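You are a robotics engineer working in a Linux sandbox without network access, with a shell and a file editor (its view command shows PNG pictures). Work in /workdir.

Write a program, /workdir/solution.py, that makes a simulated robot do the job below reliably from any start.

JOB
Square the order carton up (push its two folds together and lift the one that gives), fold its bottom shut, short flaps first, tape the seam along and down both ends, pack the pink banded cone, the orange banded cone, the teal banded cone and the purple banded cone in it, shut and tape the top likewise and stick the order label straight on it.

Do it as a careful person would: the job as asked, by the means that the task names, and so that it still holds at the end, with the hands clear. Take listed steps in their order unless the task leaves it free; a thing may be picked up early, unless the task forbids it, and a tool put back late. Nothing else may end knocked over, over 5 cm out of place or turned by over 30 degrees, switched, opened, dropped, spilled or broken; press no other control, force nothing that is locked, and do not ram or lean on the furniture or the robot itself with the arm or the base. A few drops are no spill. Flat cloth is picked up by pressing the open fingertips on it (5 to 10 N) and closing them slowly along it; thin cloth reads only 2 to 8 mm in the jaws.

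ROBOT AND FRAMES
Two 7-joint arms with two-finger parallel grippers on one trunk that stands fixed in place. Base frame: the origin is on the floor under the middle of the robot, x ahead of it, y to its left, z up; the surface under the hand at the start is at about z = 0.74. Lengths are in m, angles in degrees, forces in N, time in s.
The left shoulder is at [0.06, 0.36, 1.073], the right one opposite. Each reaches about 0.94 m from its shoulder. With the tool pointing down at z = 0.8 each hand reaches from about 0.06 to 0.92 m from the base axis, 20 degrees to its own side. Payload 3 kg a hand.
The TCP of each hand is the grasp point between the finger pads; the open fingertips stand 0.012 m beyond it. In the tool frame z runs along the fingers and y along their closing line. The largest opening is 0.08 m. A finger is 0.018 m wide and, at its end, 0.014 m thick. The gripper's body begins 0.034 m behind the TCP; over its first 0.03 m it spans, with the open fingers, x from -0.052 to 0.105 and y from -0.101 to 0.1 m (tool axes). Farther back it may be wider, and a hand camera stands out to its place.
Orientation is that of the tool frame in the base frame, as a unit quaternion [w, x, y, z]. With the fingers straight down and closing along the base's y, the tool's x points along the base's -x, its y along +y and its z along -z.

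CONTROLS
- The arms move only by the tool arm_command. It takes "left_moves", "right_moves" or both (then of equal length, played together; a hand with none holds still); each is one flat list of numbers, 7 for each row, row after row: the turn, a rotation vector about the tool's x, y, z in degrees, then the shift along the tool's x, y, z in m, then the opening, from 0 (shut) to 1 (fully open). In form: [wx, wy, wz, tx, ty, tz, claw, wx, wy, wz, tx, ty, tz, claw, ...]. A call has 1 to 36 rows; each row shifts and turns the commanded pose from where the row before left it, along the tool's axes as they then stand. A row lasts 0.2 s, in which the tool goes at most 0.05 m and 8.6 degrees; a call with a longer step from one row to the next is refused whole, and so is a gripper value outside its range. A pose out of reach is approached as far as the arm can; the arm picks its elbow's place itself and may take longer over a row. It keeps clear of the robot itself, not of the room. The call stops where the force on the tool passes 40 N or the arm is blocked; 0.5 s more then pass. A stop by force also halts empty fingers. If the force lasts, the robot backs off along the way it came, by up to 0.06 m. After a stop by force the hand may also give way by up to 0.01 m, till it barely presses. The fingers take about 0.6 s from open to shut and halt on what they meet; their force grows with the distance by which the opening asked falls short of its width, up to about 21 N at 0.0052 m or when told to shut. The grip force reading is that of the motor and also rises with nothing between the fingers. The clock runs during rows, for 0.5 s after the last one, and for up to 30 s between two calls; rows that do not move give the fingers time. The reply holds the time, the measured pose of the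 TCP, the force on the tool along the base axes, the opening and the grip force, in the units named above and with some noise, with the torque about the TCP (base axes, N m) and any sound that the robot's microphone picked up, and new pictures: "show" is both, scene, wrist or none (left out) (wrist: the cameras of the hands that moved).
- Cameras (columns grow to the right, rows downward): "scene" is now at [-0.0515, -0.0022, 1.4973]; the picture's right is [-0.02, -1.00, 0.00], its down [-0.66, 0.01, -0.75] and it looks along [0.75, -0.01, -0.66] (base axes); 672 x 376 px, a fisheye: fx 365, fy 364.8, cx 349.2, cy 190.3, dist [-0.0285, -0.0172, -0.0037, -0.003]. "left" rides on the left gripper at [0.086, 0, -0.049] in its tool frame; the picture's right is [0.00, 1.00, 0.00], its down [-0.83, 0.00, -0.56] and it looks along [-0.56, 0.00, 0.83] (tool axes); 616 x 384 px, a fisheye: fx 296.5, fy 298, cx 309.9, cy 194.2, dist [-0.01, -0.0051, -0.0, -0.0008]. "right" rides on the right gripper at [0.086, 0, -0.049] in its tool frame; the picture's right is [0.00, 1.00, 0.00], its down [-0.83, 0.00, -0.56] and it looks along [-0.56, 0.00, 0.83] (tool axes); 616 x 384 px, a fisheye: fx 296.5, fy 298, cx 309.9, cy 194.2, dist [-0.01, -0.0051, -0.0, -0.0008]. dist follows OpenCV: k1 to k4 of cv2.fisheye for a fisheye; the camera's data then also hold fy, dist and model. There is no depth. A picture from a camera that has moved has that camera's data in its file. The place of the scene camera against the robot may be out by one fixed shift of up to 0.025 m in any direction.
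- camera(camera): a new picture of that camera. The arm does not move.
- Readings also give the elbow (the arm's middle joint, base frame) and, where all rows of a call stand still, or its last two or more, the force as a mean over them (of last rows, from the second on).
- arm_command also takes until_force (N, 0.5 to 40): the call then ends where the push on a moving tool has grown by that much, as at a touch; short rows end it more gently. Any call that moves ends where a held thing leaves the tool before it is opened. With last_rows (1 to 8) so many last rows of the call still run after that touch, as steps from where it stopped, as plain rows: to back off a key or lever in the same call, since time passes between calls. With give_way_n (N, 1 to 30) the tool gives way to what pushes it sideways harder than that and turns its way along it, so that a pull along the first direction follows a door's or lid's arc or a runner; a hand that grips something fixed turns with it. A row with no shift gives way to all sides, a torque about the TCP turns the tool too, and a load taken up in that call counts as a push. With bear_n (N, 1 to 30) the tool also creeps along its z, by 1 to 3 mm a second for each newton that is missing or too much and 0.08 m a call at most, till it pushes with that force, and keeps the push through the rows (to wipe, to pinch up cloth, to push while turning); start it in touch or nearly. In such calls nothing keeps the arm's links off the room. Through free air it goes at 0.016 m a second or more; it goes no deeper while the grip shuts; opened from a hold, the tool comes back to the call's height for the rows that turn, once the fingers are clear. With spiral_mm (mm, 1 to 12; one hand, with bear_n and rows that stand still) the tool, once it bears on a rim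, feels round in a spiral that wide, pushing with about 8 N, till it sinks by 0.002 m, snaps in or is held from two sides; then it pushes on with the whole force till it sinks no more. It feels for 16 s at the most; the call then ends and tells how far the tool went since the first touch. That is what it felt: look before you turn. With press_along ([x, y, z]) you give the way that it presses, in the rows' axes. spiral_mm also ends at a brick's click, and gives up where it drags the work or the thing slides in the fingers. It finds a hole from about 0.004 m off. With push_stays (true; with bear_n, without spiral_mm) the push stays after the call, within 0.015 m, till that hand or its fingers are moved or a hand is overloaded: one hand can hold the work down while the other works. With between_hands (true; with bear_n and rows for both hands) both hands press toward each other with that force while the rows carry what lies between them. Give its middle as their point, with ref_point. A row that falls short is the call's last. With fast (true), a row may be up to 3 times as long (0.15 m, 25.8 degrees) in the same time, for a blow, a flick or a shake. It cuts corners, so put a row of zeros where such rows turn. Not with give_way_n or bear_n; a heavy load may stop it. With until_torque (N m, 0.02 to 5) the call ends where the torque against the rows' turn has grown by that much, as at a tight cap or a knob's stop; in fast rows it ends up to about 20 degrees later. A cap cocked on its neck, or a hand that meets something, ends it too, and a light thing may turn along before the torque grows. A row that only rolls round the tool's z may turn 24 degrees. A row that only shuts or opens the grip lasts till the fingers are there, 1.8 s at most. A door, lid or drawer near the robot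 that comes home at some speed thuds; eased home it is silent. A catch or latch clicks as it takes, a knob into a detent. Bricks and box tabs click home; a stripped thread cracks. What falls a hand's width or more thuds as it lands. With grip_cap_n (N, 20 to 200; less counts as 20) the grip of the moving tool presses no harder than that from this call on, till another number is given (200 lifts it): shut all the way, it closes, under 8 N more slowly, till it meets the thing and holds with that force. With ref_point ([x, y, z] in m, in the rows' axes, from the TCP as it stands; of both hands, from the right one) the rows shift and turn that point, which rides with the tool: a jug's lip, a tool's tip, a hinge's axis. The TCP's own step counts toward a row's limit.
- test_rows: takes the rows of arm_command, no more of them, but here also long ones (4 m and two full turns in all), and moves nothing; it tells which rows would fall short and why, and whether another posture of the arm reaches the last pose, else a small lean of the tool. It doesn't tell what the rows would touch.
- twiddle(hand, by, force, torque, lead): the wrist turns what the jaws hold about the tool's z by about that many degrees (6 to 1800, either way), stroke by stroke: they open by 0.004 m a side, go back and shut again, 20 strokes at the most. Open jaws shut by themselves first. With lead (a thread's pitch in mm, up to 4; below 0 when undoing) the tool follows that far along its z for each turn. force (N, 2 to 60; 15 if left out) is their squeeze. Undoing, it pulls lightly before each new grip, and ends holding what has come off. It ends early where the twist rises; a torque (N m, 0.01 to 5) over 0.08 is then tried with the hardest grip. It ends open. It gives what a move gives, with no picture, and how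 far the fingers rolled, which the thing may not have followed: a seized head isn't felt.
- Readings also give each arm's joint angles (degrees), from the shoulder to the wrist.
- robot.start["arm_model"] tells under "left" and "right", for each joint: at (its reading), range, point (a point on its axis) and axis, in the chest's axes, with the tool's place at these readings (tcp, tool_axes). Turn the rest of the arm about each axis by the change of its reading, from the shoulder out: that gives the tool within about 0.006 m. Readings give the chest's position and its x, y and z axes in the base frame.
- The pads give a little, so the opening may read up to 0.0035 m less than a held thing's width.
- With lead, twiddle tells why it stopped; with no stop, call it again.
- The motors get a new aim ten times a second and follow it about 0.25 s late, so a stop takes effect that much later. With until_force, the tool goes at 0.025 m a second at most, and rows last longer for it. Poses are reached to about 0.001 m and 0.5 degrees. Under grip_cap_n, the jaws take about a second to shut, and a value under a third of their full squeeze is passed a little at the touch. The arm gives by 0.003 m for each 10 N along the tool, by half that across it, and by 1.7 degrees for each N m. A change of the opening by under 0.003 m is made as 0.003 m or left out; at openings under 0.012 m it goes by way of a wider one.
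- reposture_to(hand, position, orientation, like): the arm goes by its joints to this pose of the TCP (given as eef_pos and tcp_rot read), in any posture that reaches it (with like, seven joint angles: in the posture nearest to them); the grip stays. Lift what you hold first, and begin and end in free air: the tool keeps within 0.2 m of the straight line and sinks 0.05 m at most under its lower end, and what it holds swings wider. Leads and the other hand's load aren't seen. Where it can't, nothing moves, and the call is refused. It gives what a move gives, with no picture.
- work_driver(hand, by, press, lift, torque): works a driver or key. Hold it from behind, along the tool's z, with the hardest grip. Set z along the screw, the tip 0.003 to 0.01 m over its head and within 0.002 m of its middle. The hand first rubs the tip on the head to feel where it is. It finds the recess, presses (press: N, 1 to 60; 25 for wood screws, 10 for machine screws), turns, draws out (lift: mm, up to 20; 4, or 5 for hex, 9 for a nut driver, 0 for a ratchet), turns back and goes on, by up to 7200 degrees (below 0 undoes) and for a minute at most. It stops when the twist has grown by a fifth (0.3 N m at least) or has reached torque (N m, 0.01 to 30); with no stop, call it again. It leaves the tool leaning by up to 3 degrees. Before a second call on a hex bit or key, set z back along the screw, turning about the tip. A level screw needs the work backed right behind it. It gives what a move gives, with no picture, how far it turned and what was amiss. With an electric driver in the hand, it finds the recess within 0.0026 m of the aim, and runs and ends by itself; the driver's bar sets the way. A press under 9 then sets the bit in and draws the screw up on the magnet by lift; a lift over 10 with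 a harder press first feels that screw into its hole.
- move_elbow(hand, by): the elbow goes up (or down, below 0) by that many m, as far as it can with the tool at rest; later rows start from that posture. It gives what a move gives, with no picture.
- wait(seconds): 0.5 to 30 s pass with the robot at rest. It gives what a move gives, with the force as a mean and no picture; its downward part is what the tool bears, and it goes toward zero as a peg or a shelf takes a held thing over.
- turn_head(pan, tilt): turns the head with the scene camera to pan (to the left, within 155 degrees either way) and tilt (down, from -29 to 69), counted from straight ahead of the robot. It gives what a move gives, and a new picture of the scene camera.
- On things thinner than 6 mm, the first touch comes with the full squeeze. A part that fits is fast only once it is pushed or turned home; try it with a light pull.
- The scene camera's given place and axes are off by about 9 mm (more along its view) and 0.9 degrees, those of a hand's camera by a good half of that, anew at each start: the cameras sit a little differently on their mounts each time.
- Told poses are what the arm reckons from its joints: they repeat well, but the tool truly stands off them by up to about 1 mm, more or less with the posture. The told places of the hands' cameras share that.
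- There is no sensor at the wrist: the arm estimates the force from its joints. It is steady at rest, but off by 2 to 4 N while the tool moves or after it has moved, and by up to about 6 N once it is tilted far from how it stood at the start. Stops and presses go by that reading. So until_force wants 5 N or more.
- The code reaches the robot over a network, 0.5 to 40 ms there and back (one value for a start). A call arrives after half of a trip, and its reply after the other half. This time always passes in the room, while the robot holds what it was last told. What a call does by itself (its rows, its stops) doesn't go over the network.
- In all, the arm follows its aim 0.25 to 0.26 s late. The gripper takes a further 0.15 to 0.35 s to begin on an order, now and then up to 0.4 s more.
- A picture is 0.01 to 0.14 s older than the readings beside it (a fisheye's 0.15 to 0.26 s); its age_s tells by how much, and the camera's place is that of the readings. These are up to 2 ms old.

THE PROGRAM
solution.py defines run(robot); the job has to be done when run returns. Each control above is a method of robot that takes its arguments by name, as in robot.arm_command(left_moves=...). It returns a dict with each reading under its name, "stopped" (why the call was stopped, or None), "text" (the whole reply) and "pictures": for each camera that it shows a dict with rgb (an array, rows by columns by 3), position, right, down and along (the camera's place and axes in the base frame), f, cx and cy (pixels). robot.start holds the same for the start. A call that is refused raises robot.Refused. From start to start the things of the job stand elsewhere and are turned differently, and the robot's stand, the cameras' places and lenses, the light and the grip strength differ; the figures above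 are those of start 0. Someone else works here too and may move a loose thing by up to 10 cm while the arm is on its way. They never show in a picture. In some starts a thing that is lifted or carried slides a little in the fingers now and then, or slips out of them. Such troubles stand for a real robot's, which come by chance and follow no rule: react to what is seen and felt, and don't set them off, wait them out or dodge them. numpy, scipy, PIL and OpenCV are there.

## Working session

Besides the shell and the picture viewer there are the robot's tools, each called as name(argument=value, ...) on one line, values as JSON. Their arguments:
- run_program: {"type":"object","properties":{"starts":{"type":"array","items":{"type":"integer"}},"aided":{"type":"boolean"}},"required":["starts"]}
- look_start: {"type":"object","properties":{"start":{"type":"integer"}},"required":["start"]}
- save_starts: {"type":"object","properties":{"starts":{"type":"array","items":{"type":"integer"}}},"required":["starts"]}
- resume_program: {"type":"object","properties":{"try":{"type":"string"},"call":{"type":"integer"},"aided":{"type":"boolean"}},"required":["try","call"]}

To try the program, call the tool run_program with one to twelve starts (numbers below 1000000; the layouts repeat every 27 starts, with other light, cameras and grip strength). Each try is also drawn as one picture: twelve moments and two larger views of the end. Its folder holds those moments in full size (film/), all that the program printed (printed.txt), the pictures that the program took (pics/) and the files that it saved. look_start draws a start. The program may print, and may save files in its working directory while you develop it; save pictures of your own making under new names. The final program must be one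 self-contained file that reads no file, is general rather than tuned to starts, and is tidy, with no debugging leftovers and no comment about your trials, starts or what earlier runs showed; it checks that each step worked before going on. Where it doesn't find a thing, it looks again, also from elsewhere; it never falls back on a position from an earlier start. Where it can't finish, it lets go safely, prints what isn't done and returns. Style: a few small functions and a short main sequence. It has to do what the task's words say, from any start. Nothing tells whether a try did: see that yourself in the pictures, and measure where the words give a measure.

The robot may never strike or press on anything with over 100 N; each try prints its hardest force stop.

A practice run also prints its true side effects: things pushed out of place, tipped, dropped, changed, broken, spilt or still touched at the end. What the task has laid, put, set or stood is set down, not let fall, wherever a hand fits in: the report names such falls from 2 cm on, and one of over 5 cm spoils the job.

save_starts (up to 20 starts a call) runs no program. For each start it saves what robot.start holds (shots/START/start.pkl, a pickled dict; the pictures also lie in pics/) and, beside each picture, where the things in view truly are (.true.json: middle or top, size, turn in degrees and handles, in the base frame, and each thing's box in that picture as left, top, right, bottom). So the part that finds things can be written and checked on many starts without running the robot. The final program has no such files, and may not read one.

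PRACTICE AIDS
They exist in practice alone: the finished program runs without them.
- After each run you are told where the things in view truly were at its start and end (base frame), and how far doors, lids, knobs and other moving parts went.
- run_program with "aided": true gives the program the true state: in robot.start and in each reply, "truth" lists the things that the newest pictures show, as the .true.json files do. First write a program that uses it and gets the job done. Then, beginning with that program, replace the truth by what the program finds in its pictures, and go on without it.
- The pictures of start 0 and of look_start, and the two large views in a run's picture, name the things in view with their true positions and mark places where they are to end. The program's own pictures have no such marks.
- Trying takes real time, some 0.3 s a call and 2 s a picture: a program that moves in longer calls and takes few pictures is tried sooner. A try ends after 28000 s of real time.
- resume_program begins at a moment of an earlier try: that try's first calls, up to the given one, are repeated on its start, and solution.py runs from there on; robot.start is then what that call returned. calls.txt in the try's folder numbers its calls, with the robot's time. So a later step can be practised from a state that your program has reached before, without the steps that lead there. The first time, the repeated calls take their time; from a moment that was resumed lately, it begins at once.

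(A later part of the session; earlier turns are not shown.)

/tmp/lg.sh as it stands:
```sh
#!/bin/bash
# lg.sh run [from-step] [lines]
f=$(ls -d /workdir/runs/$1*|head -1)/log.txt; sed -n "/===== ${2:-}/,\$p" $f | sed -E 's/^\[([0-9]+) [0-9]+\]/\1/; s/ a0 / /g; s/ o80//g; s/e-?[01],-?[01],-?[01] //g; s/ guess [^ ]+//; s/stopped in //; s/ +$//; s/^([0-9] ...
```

```bash
cd /workdir; cat src/f_seal.py
```

```text
PLACES = (0.02, 0.048), (-0.02, 0.016), (0.02, -0.016), (-0.02, -0.048)    # of the cones in the carton


def flap_angle(room, top, out, least=-80, **options):
    """Finds the carton and how far its short or long upper flaps are folded inward."""
    return room.look("carton", flaps_shape(top, out), (least, 110), **options).angle


def fold_short(room, top):
    """Folds the short flaps so far in that they stay level."""
    bot = room.bot
    for attempt in attempts("the short flaps would not stay folded", 4):
        angle, spot = flap_angle(room, top, X), room.spots["carton"]
        if angle > 85.5:
            return
        ready, most = short_pose(top, angle, 1, 0.012), 174 + 3 * attempt
        fold = [short_pose(top, a, 1) for a in [*np.linspace(angle, most, 15), most, most, most, 140, 120, 90]]
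        bot.fly(spot.paths(pair(raised(ready, 0.035), ready, *fold[::4])), claw=1)
        if bot.move(spot.paths(pair(ready)), until_force=10):
            bot.move(spot.paths(pair(*fold, raised(fold[-1], 0.1))), step=0.02)


def fold_long(room, top, angle):
    """Shuts the long flaps and leaves the right hand holding both of them down; False if something was in the way."""
    bot, spot = room.bot, room.spots["carton"]
    point, axes = long_pose(top, angle, 1, 0.015)
    fold = [long_pose(top, a, 1) for a in np.linspace(angle, 90, 12)] + [long_pose(top, 90, 1, -0.004)]
    across = [pin_pose(top, *place, 30, 0.002) for place in ((0, -0.039, 90), (0.045, -0.02, 100), (0.045, 0, 115))]
    bot.fly(spot.paths(joined(pair((point - 0.09 * axes[:, 2] + Z * 0.04, axes), *fold[::4]), {"right": across})), claw=1)
    if not (bot.move(spot.paths(pair((point, axes))), step=0.03) and bot.move(spot.paths(pair(*fold)), step=0.02)):
        return False
    bot.move(spot.paths({"left": [pin_pose(top, 0, 0.043, -90, 38, -0.008)], "right": across[:1]}), step=0.01)
    bot.move(spot.paths({"right": across[1:]}), step=0.01, turn=4)
    bot.move({"right": spot.pose(pin_pose(top, 0.045, 0, 115, 30, -0.011))}, step=0.005)
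    bot.pinning = "right"
    bot.move(spot.paths({"left": [pin_pose(top, 0, t, -90, 38, up) for t, up in ((0.06, 0.03), (0.15, 0.12))]}))
    return True


def take_gun(room):
    bot, hover = room.bot, handle_pose(0.22, 0.09)
    for _ in attempts("the tape gun could not be taken"):
        bot.fly(room.spots["gun"].paths({"left": [hover, handle_pose()]}), claw=0.8)
        spot = room.approach("gun", "left", lambda spot: spot.pose(hover))
        bot.move({"left": spot.pose(handle_pose(0.05))})
        if bot.move({"left": spot.pose(handle_pose())}, until_force=8) and 0.018 < bot.grip("left", 0) < 0.026:
            bot.move({"left": spot.pose(handle_pose(0.1))}, step=0.02)
            if bot.move({"left": spot.pose(handle_pose(0.3))}) and bot.opening("left") > 0.018:
                return
        bot.grip("left", 0.8)


def gun_slip(bot):
    """How far the gun has slid and drooped in the left hand, as the camera there sees its roll of tape."""
    picture, (point, axes) = bot.picture("left"), bot.pose("left")

    def score(tries, size):
        turns = Rotation.from_euler("y", tries[:, 2:3], degrees=True).as_matrix() @ axes.T
        hubs, width = HUB + tries[:, None, :3] * [1, 1, 0], 0.0002 + 0.006 * size
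        band, beside = (point + np.hstack([ring(hubs, 0.038 + way, 72), ring(hubs, 0.0535 - way, 72)]) @ turns
                        for way in (width, -width))
        step = np.linalg.norm(picture.sample(band) - picture.sample(beside), axis=-1)
        marks = step / (step + 0.3) + picture.sample(band, "tape")
        return np.nansum(marks, 1) / (np.isfinite(marks).sum(1) + 5)

    best = anneal(score, vec(-0.03, -0.004, -5, 0), vec(0.03, 0.004, 35, 0), 2000)
    must(bot.opening("left") > 0.018 and score(best[None], 0.3)[0] > 0.8, "the tape gun is not in the hand")
    return {"slide": best[0], "droop": best[2]}


def put_gun(room):
    """Lays the gun back in its place, first picking it up again if it was lost."""
    bot, spot, ahead = room.bot, room.spots["gun"], 0
    for _ in attempts("the tape gun could not be put back"):
        if bot.opening("left") < 0.018:
            room.search("gun", 180)
            take_gun(room)
        room.spots["gun"] = spot
        bot.fly(spot.paths({"left": [handle_pose(0.3), handle_pose()]}))
        with suppress(Failed):
            ahead = -gun_slip(bot)["slide"]
        bot.move({"left": spot.pose(handle_pose(0.11, ahead))})
        bot.move({"left": spot.pose(handle_pose(0.001, ahead))}, step=0.01)
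        if bot.opening("left") > 0.018:
            bot.grip("left", 0.8)
            bot.shift({"left": Z * 0.1})
            return


class Taping:
    """The tape gun in the left hand at the carton's upper seam."""

    def __init__(self, room, top):
        self.bot, self.spot, self.top = room.bot, room.spots["carton"], top
        self.grasp, self.shut, self.pry = gun_slip(self.bot), self.bot.opening("left"), 0

    def roll(self, *places, step=0.005, turn=8):
        poses = [self.spot.pose(roller_pose(self.top, *place, **self.grasp, pry=self.pry)) for place in places]
        self.bot.heard = ""
        must(self.bot.move({"left": poses}, step=step, turn=turn) and self.bot.opening("left") > 0.018, "the tape run broke off")
        return self.bot.heard

    def along_wall(self, way, places, effort):
        """Twists the roller onto an end wall, a little harder wherever the tape is not heard to go on."""
        self.pry = (3.5 + effort) * way
        for place in places:
            for _ in range(3):
                if "rip" in self.roll(place):
                    break
                self.pry += 1.5 * way

    def onto_top(self):
        """Takes the roller over the near corner and finds the height at which it bears on the flaps."""
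        self.roll((-0.12, 0.008, -3), (-0.117, 0.019, -3))
        self.pry = (self.bot.opening("left") - self.shut) / PRYING
        self.roll((-0.099, 0.019, -3))
        must(self.bot.press({"left": -Z}, 7.9, 2850, 0.022), "the roller found no carton")
        sunk = self.bot.aim["left"][0][2] - self.spot.z - roller_pose(self.top, 0, 0.01, -3, **self.grasp)[0][2]
        self.spot, self.pry = self.spot.shifted(z=sunk), (self.bot.opening("left") - self.shut) / PRYING


def run_tape(room, top, effort):
    """Rolls tape up the near wall, along the seam and down the far wall, and cuts it by tipping the gun."""
    bot, spot = room.bot, room.spots["carton"]
    side_pin = [spot.pose(pin_pose(top, 0, -0.058, 90, 38, up)) for up in (0.02, -0.011)]
    bot.fly(spot.paths({"left": [roller_pose(top, *place) for place in (*WAY_IN, (0, 0.01, 15), FAR_END[-1])]}))
    gun = Taping(room, top)
    gun.roll(*WAY_IN, step=0.045)
    gun.along_wall(1, NEAR_END, effort)
    gun.onto_top()
    gun.roll((-0.075, 0.01, 5))
    bot.move({"right": [raised(bot.aim["right"], 0.025), side_pin[0]]})
    bot.move({"right": side_pin[1]}, step=0.01)
    gun.roll((0, 0.01, 12), (0.104, 0.009, 25), step=0.008)
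    gun.roll((0.118, 0.014, 35), (0.129, 0.008, 47), (0.129, -0.012, 58))
    gun.along_wall(-1, FAR_END, effort)
    any("snap" in gun.roll((0.121, -0.05, lean), turn=3) for lean in (40, 35, 30))
    gun.roll((0.145, -0.05, 40))
    gun.roll((0.145, 0.05, 25), WAY_IN[0], step=0.02)


def taped(room, pictures, line):
    """Whether there is tape along a line on the carton: its colour or, where it gleams, a change from the card beside it."""
    tape, *bare = (room.spots["carton"].place(np.vstack([line + Y * t for t in ts]))
                   for ts in ((-0.006, 0.006), (-0.045, -0.045), (0.045, 0.045)))
    seen = []
    for picture in pictures:
        change = np.fmin(*(np.linalg.norm(picture.sample(tape) - picture.sample(beside), axis=-1) for beside in bare))
        seen.append((picture.sample(tape, "tape") > 0.5) | (change > 0.2))
    return np.any(seen, 0).mean() > 0.85


def tape_on_top(room, top):
    return taped(room, room.pictures, np.linspace(vec(-0.095, 0, top + 0.002), vec(0.095, 0, top + 0.002), 12))


def tape_down_end(room, top, end):
    """Whether the tape runs down the far (end 1) or near (-1) wall; its gloss can hide it from one side."""
    spot, pictures = room.spots["carton"], []
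    leg = np.linspace(vec(0.109 * end, 0, top - 0.012), vec(0.109 * end, 0, top - 0.048), 3)
    for s, t, up in ((0.195, 0.01, 0.03), (0.21, 0.06, 0.1), (0.18, -0.01, 0.01)):
        view = spot.pose((vec(s * end, t, top + up), frame(-Z, Y)))
        room.bot.fly({"left": [raised(view, 0.1), view]}, claw=0)
        room.bot.move({"left": view})
        pictures.append(room.bot.picture("left"))
        if taped(room, pictures, leg):
            return True
    return False


def seal(room, top):
    """Shuts and tapes the carton's upper end, short flaps first."""
    bot, begun = room.bot, False
    for attempt in attempts("the seam could not be taped", 4):
        angle = 40 if begun else flap_angle(room, top, Y)
        if angle < 30:
            fold_short(room, top)
        if fold_long(room, top, angle) and (begun or flap_angle(room, top, Y, 35, hands=["left"], reach=0.03) > 70):
            take_gun(room)
            with suppress(Failed):
                run_tape(room, top, 4 * attempt)
            bot.pinning, begun = None, True
            put_gun(room)
            room.look("carton", shut_shape(top))
            if tape_on_top(room, top) and all(tape_down_end(room, top, end) for end in (-1, 1)):
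                return
        bot.pinning = None


def turn_over(room):
    """Turns the carton bottom down and takes it to a place where its top can be sealed."""
    for _ in attempts("the carton could not be turned over"):
        wish = room.plan(sealing(UPRIGHT), bring(room, LIFTING, INVERTED, shut=True))[0]
        if flip(room, room.plan(LOWERING, wish)[0]):
            break
    bring(room, sealing(UPRIGHT), UPRIGHT, shut=False)


def splay(room):
    """Bends the top flaps outward, out of the packing hand's way."""
    bot, spot = room.bot, room.spots["carton"]
    for pose, most, rest in ((long_pose, -105, -50), (short_pose, -60, -20)):
        ready = pose(UPRIGHT, 0, -1, 0.008)
        bend = [pose(UPRIGHT, angle, -1) for angle in [*range(0, most - 1, -15), most + 20, rest]]
        bot.fly(spot.paths(pair(raised(ready, 0.07), *bend[::3])), claw=1)
        bot.move(spot.paths(pair(ready, *bend, raised(bend[-1], 0.08))), step=0.02)
    must(flap_angle(room, UPRIGHT, Y) < -35, "the top flaps would not stay open")


def pack(room, colour, place):
    """Stands a cone at that place (s, t) in the carton, and looks whether it is in."""
    (axes, pose), inside = packing_poses(*place), lattice(np.linspace(-0.1, 0.1, 51), np.linspace(-0.07, 0.07, 36), UPRIGHT)
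    for attempt in cone_attempts(room, colour, "packed"):
        if attempt:
            flap_angle(room, UPRIGHT, Y)
        spot = room.spots["carton"]
        with suppress(Failed):
            held = pick_cone(room, colour, 0.086, [rot(Z, spot.yaw) @ axes], spot)
            put_cone(room.bot, spot.pose(pose), 0.21, back=(room.spots[colour].at(z=0.086), held))
        if min(np.nansum(picture.sample(spot.place(inside), colour)) for picture in room.overhead(spot, 0.45)) > 12:
            del room.spots[colour]
            return


def take_label(room):
    """Peels the label off its feeder by the end that stands proud."""
    bot, end = room.bot, vec(-0.053, 0, 0.082)
    for _ in attempts("the label could not be taken"):
        path = [label_pose(end + off, 35) for off in (Z * 0.1 - X * 0.06, -X * 0.05, 0)]
        bot.fly(joined(room.spots["label"].paths({"right": path}), room.spots["carton"].paths({"right": lay_path()})), claw=0.4)
        spot = room.approach("label", "right", lambda spot: spot.pose(path[0]))
        bot.move({"right": spot.pose(path[1])})
        bot.move({"right": spot.pose(path[2])}, step=0.01)
        bot.grip("right", 0)
        bot.move({"right": [spot.pose(label_pose(end + (s, 0, z), 35)) for s, z in ((-0.01, 0.01), (-0.03, 0.05))]}, step=0.005)
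        bot.move({"right": spot.pose(label_pose(end + (-0.05, 0, 0.19), 35))}, step=0.01)
        bare = bot.picture("right").sample(spot.place(label_shape(0).patches["white"]), "slate")
        if np.nanmean(bare) > 0.4 or bot.opening("right") > 0.0002:
            return


def stick_label(room):
    """Rolls the label down on the carton's top, beside the tape, and presses it on."""
    bot = room.bot
    spot = bring(room, LABELLING, UPRIGHT, shut=True)
    take_label(room)
    lay = lay_path()
    bot.move(spot.paths({"right": [raised(lay[0], 0.07), raised(lay[0], 0.02)]}), step=0.02, turn=4)
    bot.move(spot.paths({"right": lay}), step=0.005)
    bot.grip("right", 0.2)
    away = [label_pose(vec(s, -0.037, UPRIGHT + z), dip) for s, z, dip in ((-0.055, 0.036, 52), (-0.075, 0.042, 55), (-0.09, 0.062, 55))]
    bot.move(spot.paths({"right": away}), step=0.005)
    taps = [spot.pose(tip_pose(vec(s, -0.037, UPRIGHT + 0.004), frame(-Z, -Y))) for s in (0.04, 0, -0.04)]
    bot.move({"right": [spot.pose(raised(away[-1], 0.04)), raised(taps[0], 0.06)]}, claw=0)
    for tap in taps:
        bot.move({"right": [raised(bot.aim["right"], 0.02), raised(tap, 0.015), tap]}, step=0.01)
        bot.press({"right": -Z}, 10, 3300, 0.012)
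    room.spots["label"] = spot.shifted(0, -0.037)
    stuck = room.look("label", stuck_shape).spot
    must(stuck.near(room.spots["carton"].shifted(0, -0.037), 0.03, 6), "the label is not straight")
```

```bash
cd /workdir; cat src/a_core.py src/c_room.py src/d_paths.py src/g_main.py
```

```text
"""Squares up the order carton, tapes its bottom, packs four cones, tapes its top and labels it."""
from collections import namedtuple
from contextlib import suppress
from functools import reduce
from itertools import combinations, product

import cv2
import numpy as np
from scipy import ndimage, optimize
from scipy.spatial.transform import Rotation

X, Y, Z = np.eye(3)
SIDE = {"left": 1, "right": -1}
TABLE = 0.74
CRUISE = 1.13                    # a hand at this height clears everything on the table
TIP = 0.012                      # the fingertips stand this far beyond the TCP
LENS = np.array([0.086, 0, -0.049])
LENS_AXES = np.array([[0, -0.8268, -0.5625], [1, 0, 0], [0, -0.5625, 0.8268]])


class Failed(Exception):
    """A step could not be done."""


# ---------------------------------------------------------------- geometry

def vec(*values):
    return np.array(values, float)


def unit(v):
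    return np.asarray(v, float) / np.linalg.norm(v)


def sin(degrees):
    return np.sin(np.radians(degrees))


def cos(degrees):
    return np.cos(np.radians(degrees))


def rot(axis, degrees):
    return Rotation.from_rotvec(unit(axis) * np.radians(degrees)).as_matrix()


def frame(z, x):
    """The tool's axes with the fingers along z and the camera's side toward x."""
    z = unit(z)
    x = unit(x - z * np.dot(x, z))
    return np.column_stack([x, np.cross(z, x), z])


def tip_pose(point, axes):
    return point - TIP * axes[:, 2], axes


def raised(pose, by):
    return pose[0] + Z * by, pose[1]


def pair(*poses):
    """A path of the left hand about a thing's middle, with the right hand opposite."""
    half = rot(Z, 180)
    return {"left": list(poses), "right": [(half @ point, half @ axes) for point, axes in poses]}


def above(paths, by):
    """The first pose of each path, raised."""
    return {hand: [raised(path[0], by)] for hand, path in paths.items()}


def joined(*parts):
    return {hand: [pose for part in parts for pose in part.get(hand, [])] for hand in SIDE
            if any(hand in part for part in parts)}


def view_pose(eye, target, down):
    """The tool's pose that has its camera at eye, looking at target."""
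    along = unit(target - eye)
    down = unit(down - along * np.dot(down, along))
    axes = np.column_stack([np.cross(down, along), down, along]) @ LENS_AXES.T
    return eye - axes @ LENS, frame(axes[:, 2], axes[:, 0])


class Spot(namedtuple("Spot", "x y yaw z", defaults=(0.0, TABLE))):
    """A level frame: s is its forward axis and t the one to its left."""

    @property
    def s(self):
        return vec(cos(self.yaw), sin(self.yaw), 0)

    @property
    def t(self):
        return vec(-sin(self.yaw), cos(self.yaw), 0)

    def at(self, s=0.0, t=0.0, z=0.0):
        return vec(self.x, self.y, self.z + z) + self.s * s + self.t * t

    def place(self, points):
        return self.at() + np.asarray(points) @ np.array([self.s, self.t, Z])

    def local(self, points):
        return (np.asarray(points) - self.at()) @ np.array([self.s, self.t, Z]).T

    def pose(self, pose):
        return self.place(pose[0]), rot(Z, self.yaw) @ pose[1]

    def paths(self, paths):
        return {hand: [self.pose(pose) for pose in path] for hand, path in paths.items()}

    def shifted(self, s=0.0, t=0.0, turn=0.0, z=0.0):
        return Spot(*self.at(s, t)[:2], self.yaw + turn, self.z + z)

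    def toward(self, other, part):
        return Spot(*(vec(*self) * (1 - part) + vec(*other) * part))

    def near(self, other, distance, degrees):
        return np.hypot(self.x - other.x, self.y - other.y) < distance and abs(self.yaw - other.yaw) < degrees


def between(start, end, count):
    return [start.toward(end, part) for part in np.linspace(0, 1, count + 1)[1:]]


# ---------------------------------------------------------------- the robot

class Arm:
    """The kinematics of one arm, to choose a posture that lasts through a whole path."""

    def __init__(self, start, hand):
        model, chest = start["arm_model"][hand], np.array(start["chest position"])
        self.home, self.limits = np.array(model["at"]), np.array(model["range"]) + [4, -4]
        self.points, self.axes = np.array(model["point"]) + chest, np.array([unit(a) for a in model["axis"]])
        self.tool = np.array(model["tcp"]) + chest, np.array(model["tool_axes"]).T

    def forward(self, joints):
        turn, shift, points, axes = np.eye(3), np.zeros(3), [], []
        steps = Rotation.from_rotvec(self.axes * np.radians(joints - self.home)[:, None]).as_matrix()
        for axis, point, step in zip(self.axes, self.points, steps):
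            points.append(turn @ point + shift)
            axes.append(turn @ axis)
            turn, shift = turn @ step, shift + turn @ (point - step @ point)
        return turn @ self.tool[0] + shift, turn @ self.tool[1], np.array(points), np.array(axes)

    def inverse(self, pose, joints):
        for _ in range(30):
            tcp, tool, points, axes = self.forward(joints)
            error = np.r_[pose[0] - tcp, 0.3 * Rotation.from_matrix(pose[1] @ tool.T).as_rotvec()]
            jacobian = np.vstack([np.cross(axes, tcp - points).T, 0.3 * axes.T])
            inverse = jacobian.T @ np.linalg.inv(jacobian @ jacobian.T + 1e-4 * np.eye(6))
            elbow_up = vec(0, 0, -0.3 * np.radians(joints[2]), 0, 0, 0, 0)
            step = np.degrees(inverse @ error + (np.eye(7) - inverse @ jacobian) @ elbow_up)
            joints = np.clip(joints + step * min(1, 25 / (np.abs(step).max() + 1e-9)), *self.limits.T)
            if np.abs(step).max() < 0.2:
                break
        return joints, np.linalg.norm(error)

    def posture(self, path):
        """The joint angles at the path's first pose from which the rest is the easiest."""
        choices = []
        for seed in ((10, 15, 0, 115, roll, 60, spin) for roll in (-90, 0, 90) for spin in (-150, -45, 60)):
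            joints = first = self.inverse(path[0], vec(*seed))[0]
            cost = 0
            for pose in path:
                joints, error = self.inverse(pose, joints)
                margin = min((joints - self.limits[:, 0]).min(), (self.limits[:, 1] - joints).min())
                cost += 100 * error + (abs(joints[2]) + abs(joints[4])) / 300 + max(0, 16 - margin) / 30
            choices.append((cost, list(first)))
        return min(choices)[1]


class Bot:
    """The robot, moved by poses (position, axes) in the base frame."""

    def __init__(self, robot):
        self.robot, self.reply, self.heard = robot, robot.start, ""
        self.arms = {hand: Arm(robot.start, hand) for hand in SIDE}
        self.aim = {hand: self.pose(hand) for hand in SIDE}
        self.claw = {hand: min(1.0, self.opening(hand) / 0.08) for hand in SIDE}
        self.mount = {hand: np.zeros(6) for hand in SIDE}
        self.white = {hand: np.zeros(3) for hand in SIDE}
        self.pinning = None      # the hand that has to stay where it is, holding flaps down

    def pose(self, hand):
        w, *xyz = self.reply[hand + "_tcp_rot"]
        return vec(*self.reply[hand + "_eef_pos"]), Rotation.from_quat([*xyz, w]).as_matrix()

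    def force(self, hand):
        return vec(*self.reply[hand + "_force"])

    def opening(self, hand):
        return self.reply[hand + "_opening"]

    def lag(self, hand):
        """How far the hand stands off its commanded place."""
        return self.pose(hand)[0] - self.aim[hand][0]

    def call(self, control, **arguments):
        self.reply = getattr(self.robot, control)(**arguments)
        self.heard += "".join(line for line in self.reply["text"].splitlines() if line.startswith("heard"))
        return not self.reply["stopped"]

    def rows(self, paths, step, turn):
        """Straight paths cut into rows of equal number: for each hand a list of (row, pose after it)."""
        now, rows = dict(self.aim), {hand: [] for hand in paths}
        for goals in zip(*paths.values()):
            legs = {hand: (goal[0] - now[hand][0], Rotation.from_matrix(now[hand][1].T @ goal[1]).as_rotvec())
                    for hand, goal in zip(paths, goals)}
            count = int(max(max(np.linalg.norm(shift) / step, np.degrees(np.linalg.norm(spin)) / turn)
                            for shift, spin in legs.values()) * 0.999) + 1
            for hand, (shift, spin) in legs.items():
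                for _ in range(count):
                    position, axes = now[hand]
                    now[hand] = position + shift / count, axes @ Rotation.from_rotvec(spin / count).as_matrix()
                    rows[hand].append(([*np.degrees(spin / count), *(axes.T @ shift / count), self.claw[hand]], now[hand]))
        return rows

    def move(self, paths, step=0.045, turn=8, claw=None, again=True, **options):
        """Plays a pose or a list of poses for each hand named; False if that was stopped."""
        paths = {hand: path if isinstance(path, list) else [path] for hand, path in paths.items()}
        if claw is not None:
            self.claw.update(dict.fromkeys(paths, claw))
        rows = self.rows(paths, step, turn)
        moves = {hand + "_moves": [float(v) for row, _ in rows[hand][:36] for v in row] for hand in rows}
        free = self.call("arm_command", **moves, **options)
        astray = [hand for hand in rows if not free or hand + " hand out of reach" in self.reply["text"]]
        self.aim.update({hand: self.pose(hand) if hand in astray else rows[hand][:36][-1][1] for hand in rows})
        rest = {hand: [pose for _, pose in rows[hand][36:]] for hand in rows}
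        if free and any(rest.values()):
            return self.move(rest, step, turn, **options)
        if free and astray and again:
            return self.move({hand: path[-1] for hand, path in paths.items()}, step, turn, again=False, **options)
        return free

    def shift(self, shifts, **options):
        return self.move({hand: (self.aim[hand][0] + by, self.aim[hand][1]) for hand, by in shifts.items()}, **options)

    def grip(self, hand, claw):
        self.shift({hand: 0 * Z}, claw=claw)
        return self.opening(hand)

    def clear(self, busy=SIDE):
        """Takes the hands up and out to their own sides, above everything on the table; an idle one goes farther out."""
        self.move({hand: [raised(pose, max(0, CRUISE - pose[0][2])), (self.perch(hand, 0.27 if hand in busy else 0.45), pose[1])]
                   for hand, pose in self.aim.items() if hand != self.pinning})

    @staticmethod
    def perch(hand, aside):
        return vec(0.5, aside * SIDE[hand], 1.18)

    def fly(self, paths, claw=None):
        """Goes by way of the perch to the first pose of each path, in a posture that suits the whole path."""
        paths = {hand: path if isinstance(path, list) else [path] for hand, path in paths.items()}
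        self.clear(paths)
        for hand, path in paths.items():
            pose = self.perch(hand, 0.27 if len(paths) > 1 else np.clip(path[0][0][1] * SIDE[hand], 0.1, 0.4)), path[0][1]
            x, y, z, w = Rotation.from_matrix(pose[1]).as_quat().tolist()
            try:
                free = self.call("reposture_to", hand=hand, position=pose[0].tolist(), orientation=[w, x, y, z],
                                 like=[float(v) for v in self.arms[hand].posture([pose] + path)])
                self.aim[hand] = pose if free else self.pose(hand)
            except self.robot.Refused:
                self.move({hand: pose})
        return self.move({hand: path[0] for hand, path in paths.items()}, claw=claw)

    def press(self, ways, force, stiffness, reach):
        """Moves the hands along their ways till they push with that force; False if nothing resists within reach."""
        def push():
            return np.mean([-self.force(hand) @ way for hand, way in ways.items()])

        free, gone = push(), 0
        while push() - free < force - 1.5:
            step = (force - push() + free) / stiffness
            gone += step
            if gone > reach or not self.shift({hand: way * step for hand, way in ways.items()}, step=0.004):
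                return False
        return True

    def picture(self, hand):
        self.call("wait", seconds=0.5)
        data = self.robot.camera(camera=hand)["pictures"][hand]
        return Picture(data, self.mount[hand], self.white[hand])


# ---------------------------------------------------------------- the room

CONES = ("pink", "orange", "teal", "purple")
SEARCH = {"edge": (table_shape, (0.42, 0, 0), (0.18, 0, 0)), "leaflet": (leaflet_shape, (0.85, 0.1, 0), (0.22, 0.3, 25)),
          "gun": (gun_shape, (0.72, 0.3, 0), (0.25, 0.3, 40)), "label": (label_shape, (0.68, -0.1, 0), (0.27, 0.4, 45)),
          "carton": (lambda _: lying_shape(2), (0.6, 0.1, 0), (0.25, 0.3, 45)),
          **{colour: (cone_shape(colour), (0.6, -0.1, 0), (0.35, 0.65, 0)) for colour in CONES}}
# Boxes (s, s, t, t, z, z) to keep out of; those that end under the table's top count only for the carton's footprint.
BLOCKS = {"edge": [(-1, -0.045, -2, 2, -1, -0.04)], "leaflet": [(0, 0.3, -0.21, 0.21, -1, 0.268)],
          "gun": [(-0.295, -0.15, 0.01, 0.06, -1, 0.046), (-0.16, -0.05, 0.004, 0.114, -1, 0.058),
                  (-0.06, 0.012, -0.012, 0.04, -1, 0.058)],
          "label": [(-0.034, 0.086, -0.059, 0.059, -1, 0.076), (-0.057, 0, -0.038, 0.038, 0.065, 0.076),
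                    (-0.057, 0, -0.038, 0.038, -1, -0.04)],
          **{colour: [(-0.021, 0.021, -0.021, 0.021, -1, 0.095)] for colour in CONES}}
LANES = {"gun": (-0.215, -0.15, -0.075, 0.14, -1, -0.04), "label": (-0.2, -0.04, -0.11, 0.06, -1, -0.04)}    # to take them by
HAND = np.vstack([lattice((-0.01, 0.01), (-0.056, 0.056), TIP), lattice((-0.024, 0.024), np.linspace(-0.1, 0.1, 7), -0.034),
                  lattice([-0.052], (-0.035, 0, 0.035), -0.045), lattice((0.055, 0.086), (-0.025, 0.025), -0.049),
                  lattice([0.105], (-0.025, 0.025), -0.067), ring(-0.13 * Z, 0.05, 6), ring(-0.22 * Z, 0.06, 6)])


def clear_fit(fit):
    return fit.cover > 0.5 and fit.sharpness > 0.33


def swept(paths, body=HAND):
    return np.vstack([point + body @ axes.T for path in paths.values() for point, axes in path])


class Room:
    """Where each thing was last seen, and the search for places with room to work."""

    def __init__(self, bot):
        self.bot, self.spots, self.pictures, self.angle = bot, {}, [], 0

    def survey(self, shift):
        """Takes pictures of the whole table, from three sides with each hand; the first ones also calibrate the cameras."""
        bot, views, shots = self.bot, {}, []
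        for hand, side in SIDE.items():
            eyes = [((0.43, 0.25, 1.27), (0.64, 0.22), X), ((0.55, 0.42, 1.2), (0.58, 0.15), -Y * side),
                    ((0.5, 0.12, 1.16), (0.62, 0.32), X * 0.6 + Y * side * 0.8)]
            views[hand] = [view_pose((vec(*eye) + shift) * [1, side, 1], (vec(*target, TABLE) + shift) * [1, side, 1], down)
                           for eye, target, down in (eyes if side > 0 else [eyes[0], eyes[2], eyes[1]])]
< truncated lines 328-373 >
...to stay there."""
        shape = SEARCH[name][0]
        for _ in range(5):
            spot = self.spots[name]
            self.bot.move({hand: hover(spot)})
            fit = locate([self.bot.picture(hand)], shape, spot, (0.12, 0.12, 0 if name in CONES else 30))
            if not clear_fit(fit):
                self.look(name, shape, hands=[hand], reach=0.25)
                self.bot.fly({hand: hover(self.spots[name])})
                continue
            self.spots[name] = fit.spot
            if fit.spot.near(spot, 0.008, 4):
                return fit.spot
        raise Failed("the " + name + " doesn't stay in sight")

    def gaps(self, points, without=(), lane=None):
        """For each block that stands on the table, how near the points (last axis but one) come to it."""
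        gaps = []
        for name, blocks in BLOCKS.items():
            if name in self.spots and name not in without:
                s, t, z = np.moveaxis(self.spots[name].local(points).astype(np.float32), -1, 0)
                if name == "leaflet":
                    s = s - LEAFLET_SLOPE * np.maximum(z, 0)
                gaps += [reduce(np.maximum, (s0 - s, s - s1, t0 - t, t - t1, z0 - z, z - z1)).min(-1)
                         for s0, s1, t0, t1, z0, z1 in (blocks + [LANES[name]] if name == lane else blocks)]
        return np.array(gaps)

    def crowding(self, tries, body, without=(), lane=None):
        """How tight it is for the body's points at each try: about 1 where something touches."""
        return np.exp(np.minimum(-self.gaps(spread_out(body, tries), without, lane) / 0.009, 5)).sum(0)

    def strain(self, tries, paths):
        """How near the paths at each try come to the arms' reach, near or far, or to the other shoulder: about 1 at the limit."""
        cost = 0
        for hand, path in paths.items():
            tips, wrists = (spread_out(np.array([point - back * axes[:, 2] for point, axes in path]), tries) for back in (0, 0.207))
            shoulder = self.bot.arms[hand].points[1]
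            arms, fingers = wrists - shoulder, (tips - wrists) / 0.207
            reach = np.hypot((arms * fingers).sum(-1), np.linalg.norm(np.cross(arms, fingers), axis=-1) - 0.088)
            across = np.linalg.norm(wrists[..., :2] - shoulder[:2] * [1, -1], axis=-1)
            beyond = np.max([0.222 - reach, reach - 0.725, 0.17 - wrists[..., 0], 0.215 - across], (0, 2))
            cost += np.exp(np.minimum(beyond / 0.015, 5))
        return cost

    def tightness(self, pose, colour):
        """How hard it is for the right hand to be at a pose on the cone of that colour."""
        gap = self.gaps(pose[0] + HAND @ pose[1].T, [colour, "edge"]).min()
        over = {"right": [(pose[0] * [1, 1, 0] + Z * 0.19, pose[1])]}
        return round(np.exp(-min(gap, 0.02) / 0.009) + self.strain(np.zeros((1, 4)), over)[0], 1)

    def plan(self, need, wish):
        """The spot near the wished one that best meets a need, and the cost of any spot."""
        body = np.unique(np.round(np.vstack([need.body, swept(need.paths)]) / 0.004), axis=0) * 0.004

        def cost(tries):
            total = self.crowding(tries, body, CONES, need.takes) + self.strain(tries, need.paths)
            total += 0.3 * ((tries[:, 2] - np.mean(need.yaws)) / np.ptp(need.yaws) * 2) ** 4
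            return total + np.linalg.norm((tries[:, :3] - wish[:3]) / [0.5, 0.5, 150], axis=1)

        best = anneal(lambda tries, _: -cost(tries), vec(0.38, -0.2, need.yaws[0], 0), vec(0.7, 0.21, need.yaws[1], 0), 4000)
        return Spot(*best[:3]), lambda spot: cost(vec(*spot[:3], 0)[None])[0]

    def route(self, body, start, goal):
        """Spots on the way from start to goal, bent so that the body slides clear of everything."""
        line, parts = np.array(between(start, goal, 10))[:, None], np.linspace(0.1, 1, 10)[:, None, None]

        def ways(bends):
            return line + 4 * parts * (1 - parts) * bends

        def score(bends, _):
            tight = self.crowding(ways(bends).reshape(-1, 4), body).reshape(10, -1).mean(0)
            return -tight - np.linalg.norm(bends / [0.5, 0.5, 150, 1], axis=1)

        return [Spot(*way[0]) for way in ways(anneal(score, -vec(0.1, 0.1, 20, 0), vec(0.1, 0.1, 20, 0), 500))]


# ---------------------------------------------------------------- paths, each in the frame of the thing it works on

def slanted(way, degrees, x):
    """The tool's axes with the fingers along a level way, dipped by that much."""
    return frame(way * cos(degrees) - Z * sin(degrees), x)


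def footprint(points):
    """Points all over a carton with these corners, below the table's top so that its edge counts too."""
    inner = [point * part for point in points for part in (0, 0.5)]
    return np.vstack(outline(*points, points[0], piece=0.09) + inner) * [1, 1, 0] - 0.05 * Z


def drag_paths(up):
    """Shut fingertips on both ends of the flat carton."""
    return pair(tip_pose(vec(0, 0.15, 0.014 + up), rot(X, 8) @ frame(-Z, Y)))


def fold_paths(angle, gap):
    """Fingertips against the folds of the lying carton that is opened by the angle.

    The fingers lean so that the left ones push only the lower sheet and the right ones only the upper.
    The left hand gives way as the rising wall meets its palm."""
    def tip(side, t, z, lean):
        axes = rot(X, lean) @ frame(-Z, Y * side)
        return [tip_pose(vec(0, side * (t + gap), z) + 0.009 * axes[:, 0], axes)]

    palm = max(0, 0.034 - 0.055 * cos(angle) / sin(angle))
    height = 0.15 * sin(angle) + np.interp(angle, (10, 30, 55, 86), (0.002, -0.004, -0.005, -0.007))
    return {"left": tip(1, 0.183 + palm, 0.002 + palm / 2, -6),
            "right": tip(-1, 0.033 + 0.15 * cos(angle) + 0.008 * sin(angle), height, np.interp(angle, (12, 45), (-8, 0)))}


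def pinch_path(angle, side):
    """The hand of that side on its way to the upper bottom flap of the lying carton."""
    point, axes = vec(-0.117, 0.12 - 0.15 * cos(angle), 0.012 + 0.15 * sin(angle)), slanted(X, 35, Y * side) @ rot(Y, 15)
    ready = point - 0.05 * axes[:, 2], axes
    return [raised(ready, 0.06), ready, (point, axes)]


def stand_path(angle, side):
    point, axes = pinch_path(angle, side)[-1]
    pivot = vec(0.135, point[1], 0)
    return [(pivot + rot(Y, turn) @ (point - pivot) - X * 0.2 * turn / 90 + Z * min(0.015, turn / 1000),
             rot(Y, turn * 55 / 90) @ axes) for turn in np.linspace(7.5, 90, 12)]


def diagonal(angle):
    """Half the standing carton's diagonal between its first folds, and its turn from the long walls."""
    corner = corners(angle, 0)[0]
    return np.linalg.norm(corner), np.degrees(np.arctan2(corner[1], corner[0]))


def corner_pose(angle, gap=0.0):
    """Shut fingertips on a fold of the standing carton, whose diagonal lies along t."""
    return tip_pose(vec(0, diagonal(angle)[0] + 0.002 + gap, 0.16), slanted(-Y, 12, Z))


def clasp(height, gap, roll=0.0, dip=7):
    """Fingertips on both long walls, nearly level so that their pads bear, with the hands rolled about t."""
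    return {hand: [tip_pose(vec(0, (0.08 + gap) * side, height), rot(Y, roll) @ slanted(-Y * side, dip * cos(roll), Z))]
            for hand, side in SIDE.items()}


def high_clasp(top, gap):
    """Just under the shut carton's top and toward its near end, to keep the hands off the things beside it."""
    return Spot(-0.04, 0, 0, 0).paths(clasp(top - 0.013, gap, dip=13))


def flap_pose(hinge, out, angle, radius, axes, face, gap=0.0, finger=0):
    """Fingertips on the outer (face 1) or inner (-1) side of a flap that is folded inward by that angle."""
    along, normal = Z * cos(angle) - out * sin(angle), (out * cos(angle) + Z * sin(angle)) * face
    gap += 0.002 + 0.009 * abs(normal @ axes[:, 0]) + 0.007 * abs(normal @ axes[:, 1])
    if face > 0:
        lean = np.degrees(np.arcsin(-axes[:, 2] @ out))
        gap += (FLAP - radius) * np.tan(np.radians(max(0, -angle - lean)))
    return tip_pose(hinge + radius * along + gap * normal + finger * 0.047 * axes[:, 1] * np.sign(axes[:, 1] @ out), axes)


def short_pose(top, angle, face, gap=0.0):
    axes = rot(Y, 5) @ frame(-Z, Y * cos(20) + X * sin(20))
    radius = np.interp(angle, (0, 90, 170), (0.058, 0.04, 0.033))
    return flap_pose(vec(0.107, 0, top - 0.004), X, angle, radius, axes, face, gap, finger=1)


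def long_pose(top, angle, face, gap=0.0):
    axes = slanted(-Y, 27 if face > 0 else 75, Y)
    return flap_pose(vec(0, 0.077, top), Y, angle, np.interp(angle, (0, 30, 90), (0.058, 0.043, 0.038)), axes, face, gap)


def pin_pose(top, s, t, heading, lean, up):
    """Fingertips on the shut flaps, pointing toward the heading."""
    way = rot(Z, heading) @ X
    return tip_pose(vec(s, t, top + 0.002 + 0.009 * sin(lean) + up), slanted(way, 90 - lean, -way))


ROLLER = vec(0.184, 0.034, 0)    # the tape gun's roller, from the grasp on its handle
HUB = vec(0.0772, -0.027, -0.0246)    # and the middle of its roll's upper face
PRYING = 0.00035                 # the jaws open by this for each degree that the handle is twisted between them
WAY_IN = [(0.03, 0.06, 0, 0.14), (-0.06, 0.04, 0, 0.04), (-0.135, 0.03, -3), (-0.135, -0.05, -3)]
NEAR_END = [(-0.12, -depth, -3) for depth in (0.05, 0.03, 0.01)]    # the roller's places and leans on the end walls
FAR_END = [(0.12, -depth, 58) for depth in (0.012, 0.031, 0.05)]
DROOP = 14                       # the gun's weight turns it in the jaws, by up to twice this
GUN = np.vstack([ring(ROLLER + Z * z, 0.012, 4) for z in (-0.03, 0.03)] + [ring(vec(0.077, -0.026, z), 0.056) for z in (-0.03, 0.03)]
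                + [lattice((-0.11, -0.06), (-0.012, 0.012), 0)]) @ rot(Y, DROOP)


def roller_pose(top, s, z, lean, t=0.0, slide=0.0, droop=DROOP, pry=0.0):
    """The left hand with the gun's roller at s along the seam and z over it, the handle leaning forward.

    The gun has slid along the jaws, drooped between them and pried them apart by the last three."""
    axes = rot(Y, lean) @ frame(-Y, -Z)
    return vec(s, t, top + z) - axes @ (ROLLER + X * slide), axes @ rot(Z, pry) @ rot(Y, droop)


def handle_pose(up=0.0, ahead=0.0):
    """The left hand round the lying gun's handle, leaning back so that its camera can see the roll."""
    return vec(ahead - 0.182, 0.033, 0.03 + up), frame(-Z, X) @ rot(Y, 8)


def fallen_poses(dip, skew):
    """The pose to take a lying cone by, and the one that then stands it up."""
    axes = slanted(-X, dip, X)
    return (vec(0.0225, 0, 0.018), rot(Z, skew) @ axes), (Z * 0.07, rot(Y, -95) @ axes)


def packing_poses(s, t):
    """The axes to take a cone with, and the pose that stands it there with the hand clear of the walls."""
    axes, lean = rot(X, 333 * t - 5) @ frame(-Z, -Y), rot(Y, -7 * np.sign(s))
    return axes, (vec(s, t, 0.008) + lean @ Z * 0.086, lean @ axes)


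def label_pose(point, dip):
    return point, slanted(X, dip, -Y) @ rot(Y, 15)


def lay_path():
    """The label's near end, as the label is rolled down beside the seam."""
    steps = [(0.057 - 0.106 * cos(slope), 0.106 * sin(slope), dip) for slope, dip in ((44, 35), (36, 35), (28, 38), (20, 42))]
    return [label_pose(vec(s, -0.037, UPRIGHT + 0.002 + z), dip) for s, z, dip in steps + [(-0.043, 0.03, 48)]]


# What a step wants room for, how the carton may be turned for it, and what is to be taken from beside the carton.
Need = namedtuple("Need", "paths body yaws takes", defaults=(None,))
BOX = footprint(corners(90, 0))
FLAT = np.vstack(rectangle((-0.135, 0.135), (-0.183, 0.183), 0) + [lattice((-0.07, 0, 0.07), np.linspace(-0.12, 0.12, 5), 0)])
STANDING = Spot(0, 0.03, 0, 0).paths({"right": pinch_path(29, -1) + stand_path(29, -1)[::4]})    # opening moves it to the left
OPENING = Need(joined(fold_paths(2, 0.01), fold_paths(86, 0), STANDING),
               np.vstack([FLAT, lattice((-0.11, 0.09), (-0.07, 0.17), -0.05), vec(-0.02, -0.19, -0.05)]), (-50, 28))
LABELLING = Need(joined({"right": lay_path()}, high_clasp(UPRIGHT, 0.025)), BOX, (-15, 25), "label")
LIFTING = Need(joined(*[clasp(height, gap, -180) for height, gap in ((0.155, 0.025), (0.117, 0.025), (0.117, 0))]), BOX, (-12, 20))
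LOWERING = Need(joined(clasp(0.08, 0.025), clasp(0.08, 0)), BOX, (-12, 20))


def sealing(top):
    first = 0 if top == INVERTED else -55
    gun = {"left": [roller_pose(top, *place) for place in (*WAY_IN[::3], (-0.1, 0.01, 12))]
           + [roller_pose(top, 0.125, -0.05, 58, droop=droop) for droop in (DROOP, 2 * DROOP)]}
    flaps = pair(raised(short_pose(top, first / 2, 1, 0.012), 0.035), long_pose(top, first, 1, 0.015))
    return Need(joined(gun, flaps), np.vstack([BOX, swept(gun, GUN)]), (-4, 24), "gun")


SQUARING_TURN = 15               # the carton is turned to the right by this much while it is squared


def squaring():
    """In the frame that has the squared carton's diagonal along t."""
    start, square = Spot(0, 0, SQUARING_TURN, 0), Spot(0, 0, 90 - diagonal(90)[1], 0)
    thin, wide = (Spot(0, 0, 90 - diagonal(angle)[1], 0).place(footprint(corners(angle, 0))) for angle in (22, 125))
    paths = joined(start.paths(pair(corner_pose(22, 0.04))), pair(corner_pose(80, 0.04)),
                   square.paths(pair(raised(short_pose(INVERTED, 0, 1, 0.012), 0.035), short_pose(INVERTED, 170, 1))))
    return Need(paths, np.vstack([start.place(thin), start.place(wide) + 0.06 * Z, wide + 0.06 * Z, square.place(BOX)]), (-35, -10))


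# ---------------------------------------------------------------- the job

def begin_bottom(room):
    """The short flaps keep the carton square while it is taken to where it can be taped."""
    fold_short(room, INVERTED)
    bring(room, sealing(INVERTED), INVERTED, shut=False)


def pack_all(room):
    for colour, place in zip(CONES, PLACES):
        pack(room, colour, place)


def let_go(room):
    """Lays the gun down if it is in the hand, opens both hands and takes them up."""
    bot = room.bot
    bot.pinning = None
    with suppress(Failed):
        if bot.claw["left"] == 0 and bot.opening("left") > 0.018:
            put_gun(room)
    bot.shift(dict.fromkeys(SIDE, 0 * Z), claw=0.6)
    bot.clear()


STEPS = (("find the things", Room.find_all),
         ("stand the cones aside", clear_bench),
         ("open the carton out", open_out),
         ("stand it up", stand_up),
         ("square it", square_up),
         ("fold the short bottom flaps", begin_bottom),
         ("shut and tape the bottom", lambda room: seal(room, INVERTED)),
         ("turn the carton over", turn_over),
         ("open its top wide", splay),
         ("pack the cones", pack_all),
         ("shut and tape the top", lambda room: seal(room, UPRIGHT)),
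         ("stick the label on", stick_label))


def run(robot):
    room = Room(Bot(robot))
    for number, (_, step) in enumerate(STEPS):
        try:
            step(room)
        except (Failed, robot.Refused) as trouble:
            print("Stopped: %s. Not done: %s." % (trouble, ", ".join(name for name, _ in STEPS[number:])))
            break
    let_go(room)
```

```bash
cd /workdir; /tmp/lg.sh 094_start1012 top 120 | cut -c1-220
```

```text
===== top after call 472
  fit flap_angle/look [62, 63] card 409,-82,0.1 a-47 c0.94 s0.54 true 410,-83,0.6 btf=-49 bw=88 ftf=-49 ltf=-24 lw=92 rtf=-25 rw=92
  fit flap_angle/look [64, 65] card 410,-85,-0.5 a-25 c0.91 s0.53 true 410,-83,0.6 btf=-49 bw=88 ftf=-49 ltf=-24 lw=92 rtf=-25 rw=92
493 fold_short | l 614,-103,908 F1,0,0 | r 207,-68,907 F1,1,0
494 fold_short | l 522,-102,971 F0,0,-2 | r 299,-69,970 F-1,2,-2
  fit flap_angle/look [66, 67] card 411,-85,-2.0 a89 c1.00 s0.54 true 410,-82,0.6 btf=-49 bw=88 ftf=-49 ltf=86 lw=92 rtf=87 rw=92
507 fold_long | l 416,62,888 F2,2,1 | r 404,-233,889 F0,0,-2
508 fold_long | l 413,-37,878 e0,-2,4 F2,1,11 | r 409,-134,878 e0,1,4 F0,0,10
509 fold_long | l 413,-38,879 e1,-3,7 F4,-2,18 | r 409,-130,884 e0,0,2 F2,0,2
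510 fold_long | r 458,-94,883 F-1,-3,3
511 fold_long | r 458,-94,879 e0,-1,10 F-10,-4,29
512 fold_long | l 416,72,1000 F1,1,-1
  MOVED flap_angle/look pink banded cone [424. -33. 793.  -0.   7.] [431. -37. 792.  -0.   7.]
  MOVED flap_angle/look orange banded cone [396. -65. 793.   0.   8.] [401. -68. 793.  -0.   8.]
  MOVED flap_angle/look teal banded cone [423. -98. 793.  -0.   8.] [ 429. -102.  793.   -0.    7.]
  MOVED flap_angle/look purple banded cone [ 395. -130.  793.   -0.    7.] [ 400. -133.  793.   -0.    7.]
  fit flap_angle/look [68, 69] card 417,-84,-2.3 a35 c0.92 s0.44 true 416,-85,-1.7 bbf=90 btf=90 bw=88 fbf=90 ftf=90 ltf=91 rbf=90 rtf=92 rw=92
AGAIN the seam could not be taped
  fit flap_angle/look [70, 71] card 413,-85,-2.1 a51 c0.98 s0.56 true 416,-86,-1.7 btf=49 bw=88 ftf=49 ltf=88 lw=92 rtf=88 rw=92
535 fold_long | l 415,-16,911 F2,1,-1 | r 411,-153,910 F1,0,-2
536 fold_long | l 415,-35,878 e0,0,3 F2,3,11 | r 413,-134,878 e1,0,3 F1,0,12
537 fold_long | l 416,-36,879 e1,-1,7 F4,-3,17 | r 412,-130,883 F0,2,4
538 fold_long | r 461,-93,882 F-1,-1,2
539 fold_long | r 461,-92,879 e1,-1,10 F-7,-3,28
540 fold_long | l 419,73,1000 F2,0,-1
  fit flap_angle/look [72, 73] card 418,-83,-1.4 a35 c0.94 s0.45 true 417,-84,-1.1 bbf=90 btf=90 bw=88 fbf=90 ftf=90 lbf=90 ltf=92 lw=92 rtf=92
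AGAIN the seam could not be taped
  fit flap_angle/look [74, 75] card 417,-85,-2.5 a50 c0.97 s0.55 true 417,-84,-1.7 btf=49 bw=88 ftf=49 ltf=88 lw=92 rtf=88
563 fold_long | l 419,-15,911 F3,2,1 | r 413,-154,911 F0,-1,-2
564 fold_long | l 419,-35,878 e1,0,3 F2,2,9 | r 415,-135,878 e0,0,4 F0,2,12
565 fold_long | l 420,-36,879 e1,-2,7 a1 F3,-3,18 | r 414,-130,883 F1,-1,3
566 fold_long | r 464,-94,883 F0,-1,2
567 fold_long | r 464,-93,879 e0,-1,10 F-8,-3,26
568 fold_long | l 424,72,1000 F0,1,-1
  fit flap_angle/look [76, 77] card 419,-82,-1.2 a43 c0.94 s0.44 true 418,-84,-1.1 bbf=90 btf=90 bw=88 fbf=90 ftf=90 lbf=90 ltf=91 lw=92 rtf=91
AGAIN the seam could not be taped
  fit flap_angle/look [78, 79] card 415,-83,-1.4 a49 c0.96 s0.56 true 418,-84,-1.1 btf=49 bw=88 ftf=49 ltf=88 lw=92 rtf=88
591 fold_long | l 416,-14,911 F2,1,0 | r 413,-152,911 F2,1,-2
592 fold_long | l 417,-33,878 e1,0,3 F2,1,11 | r 415,-132,878 e1,0,4 F0,0,11
593 fold_long | l 418,-34,879 e1,-2,7 F4,-4,18 | r 414,-128,883 F1,2,1
594 fold_long | r 463,-90,882 F-1,-1,2
595 fold_long | r 463,-90,879 e1,-1,10 F-9,-2,30
596 fold_long | l 419,74,1000 F1,1,0
  fit flap_angle/look [80, 81] card 419,-82,-1.6 a35 c0.92 s0.44 true 419,-82,-0.6 bbf=90 btf=90 bw=88 fbf=90 ftf=90 lbf=90 ltf=92 lw=92 rtf=94
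p", lambda room: seal(room, UPRIGHT)),
                                           ~~~~^^^^^^^^^^^^^^^
  File "solution.py", line 1374, in seal
    for attempt in attempts("the seam could not be taped", 4):
                   ~~~~~~~~^^^^^^^^^^^^^^^^^^^^^^^^^^^^^^^^^^
  File "solution.py", line 1582, in attempts
    for k in _attempts(what, count):
             ~~~~~~~~~^^^^^^^^^^^^^
  File "solution.py", line 944, in attempts
    raise Failed(what)
<run_path>.Failed: the seam could not be taped
```

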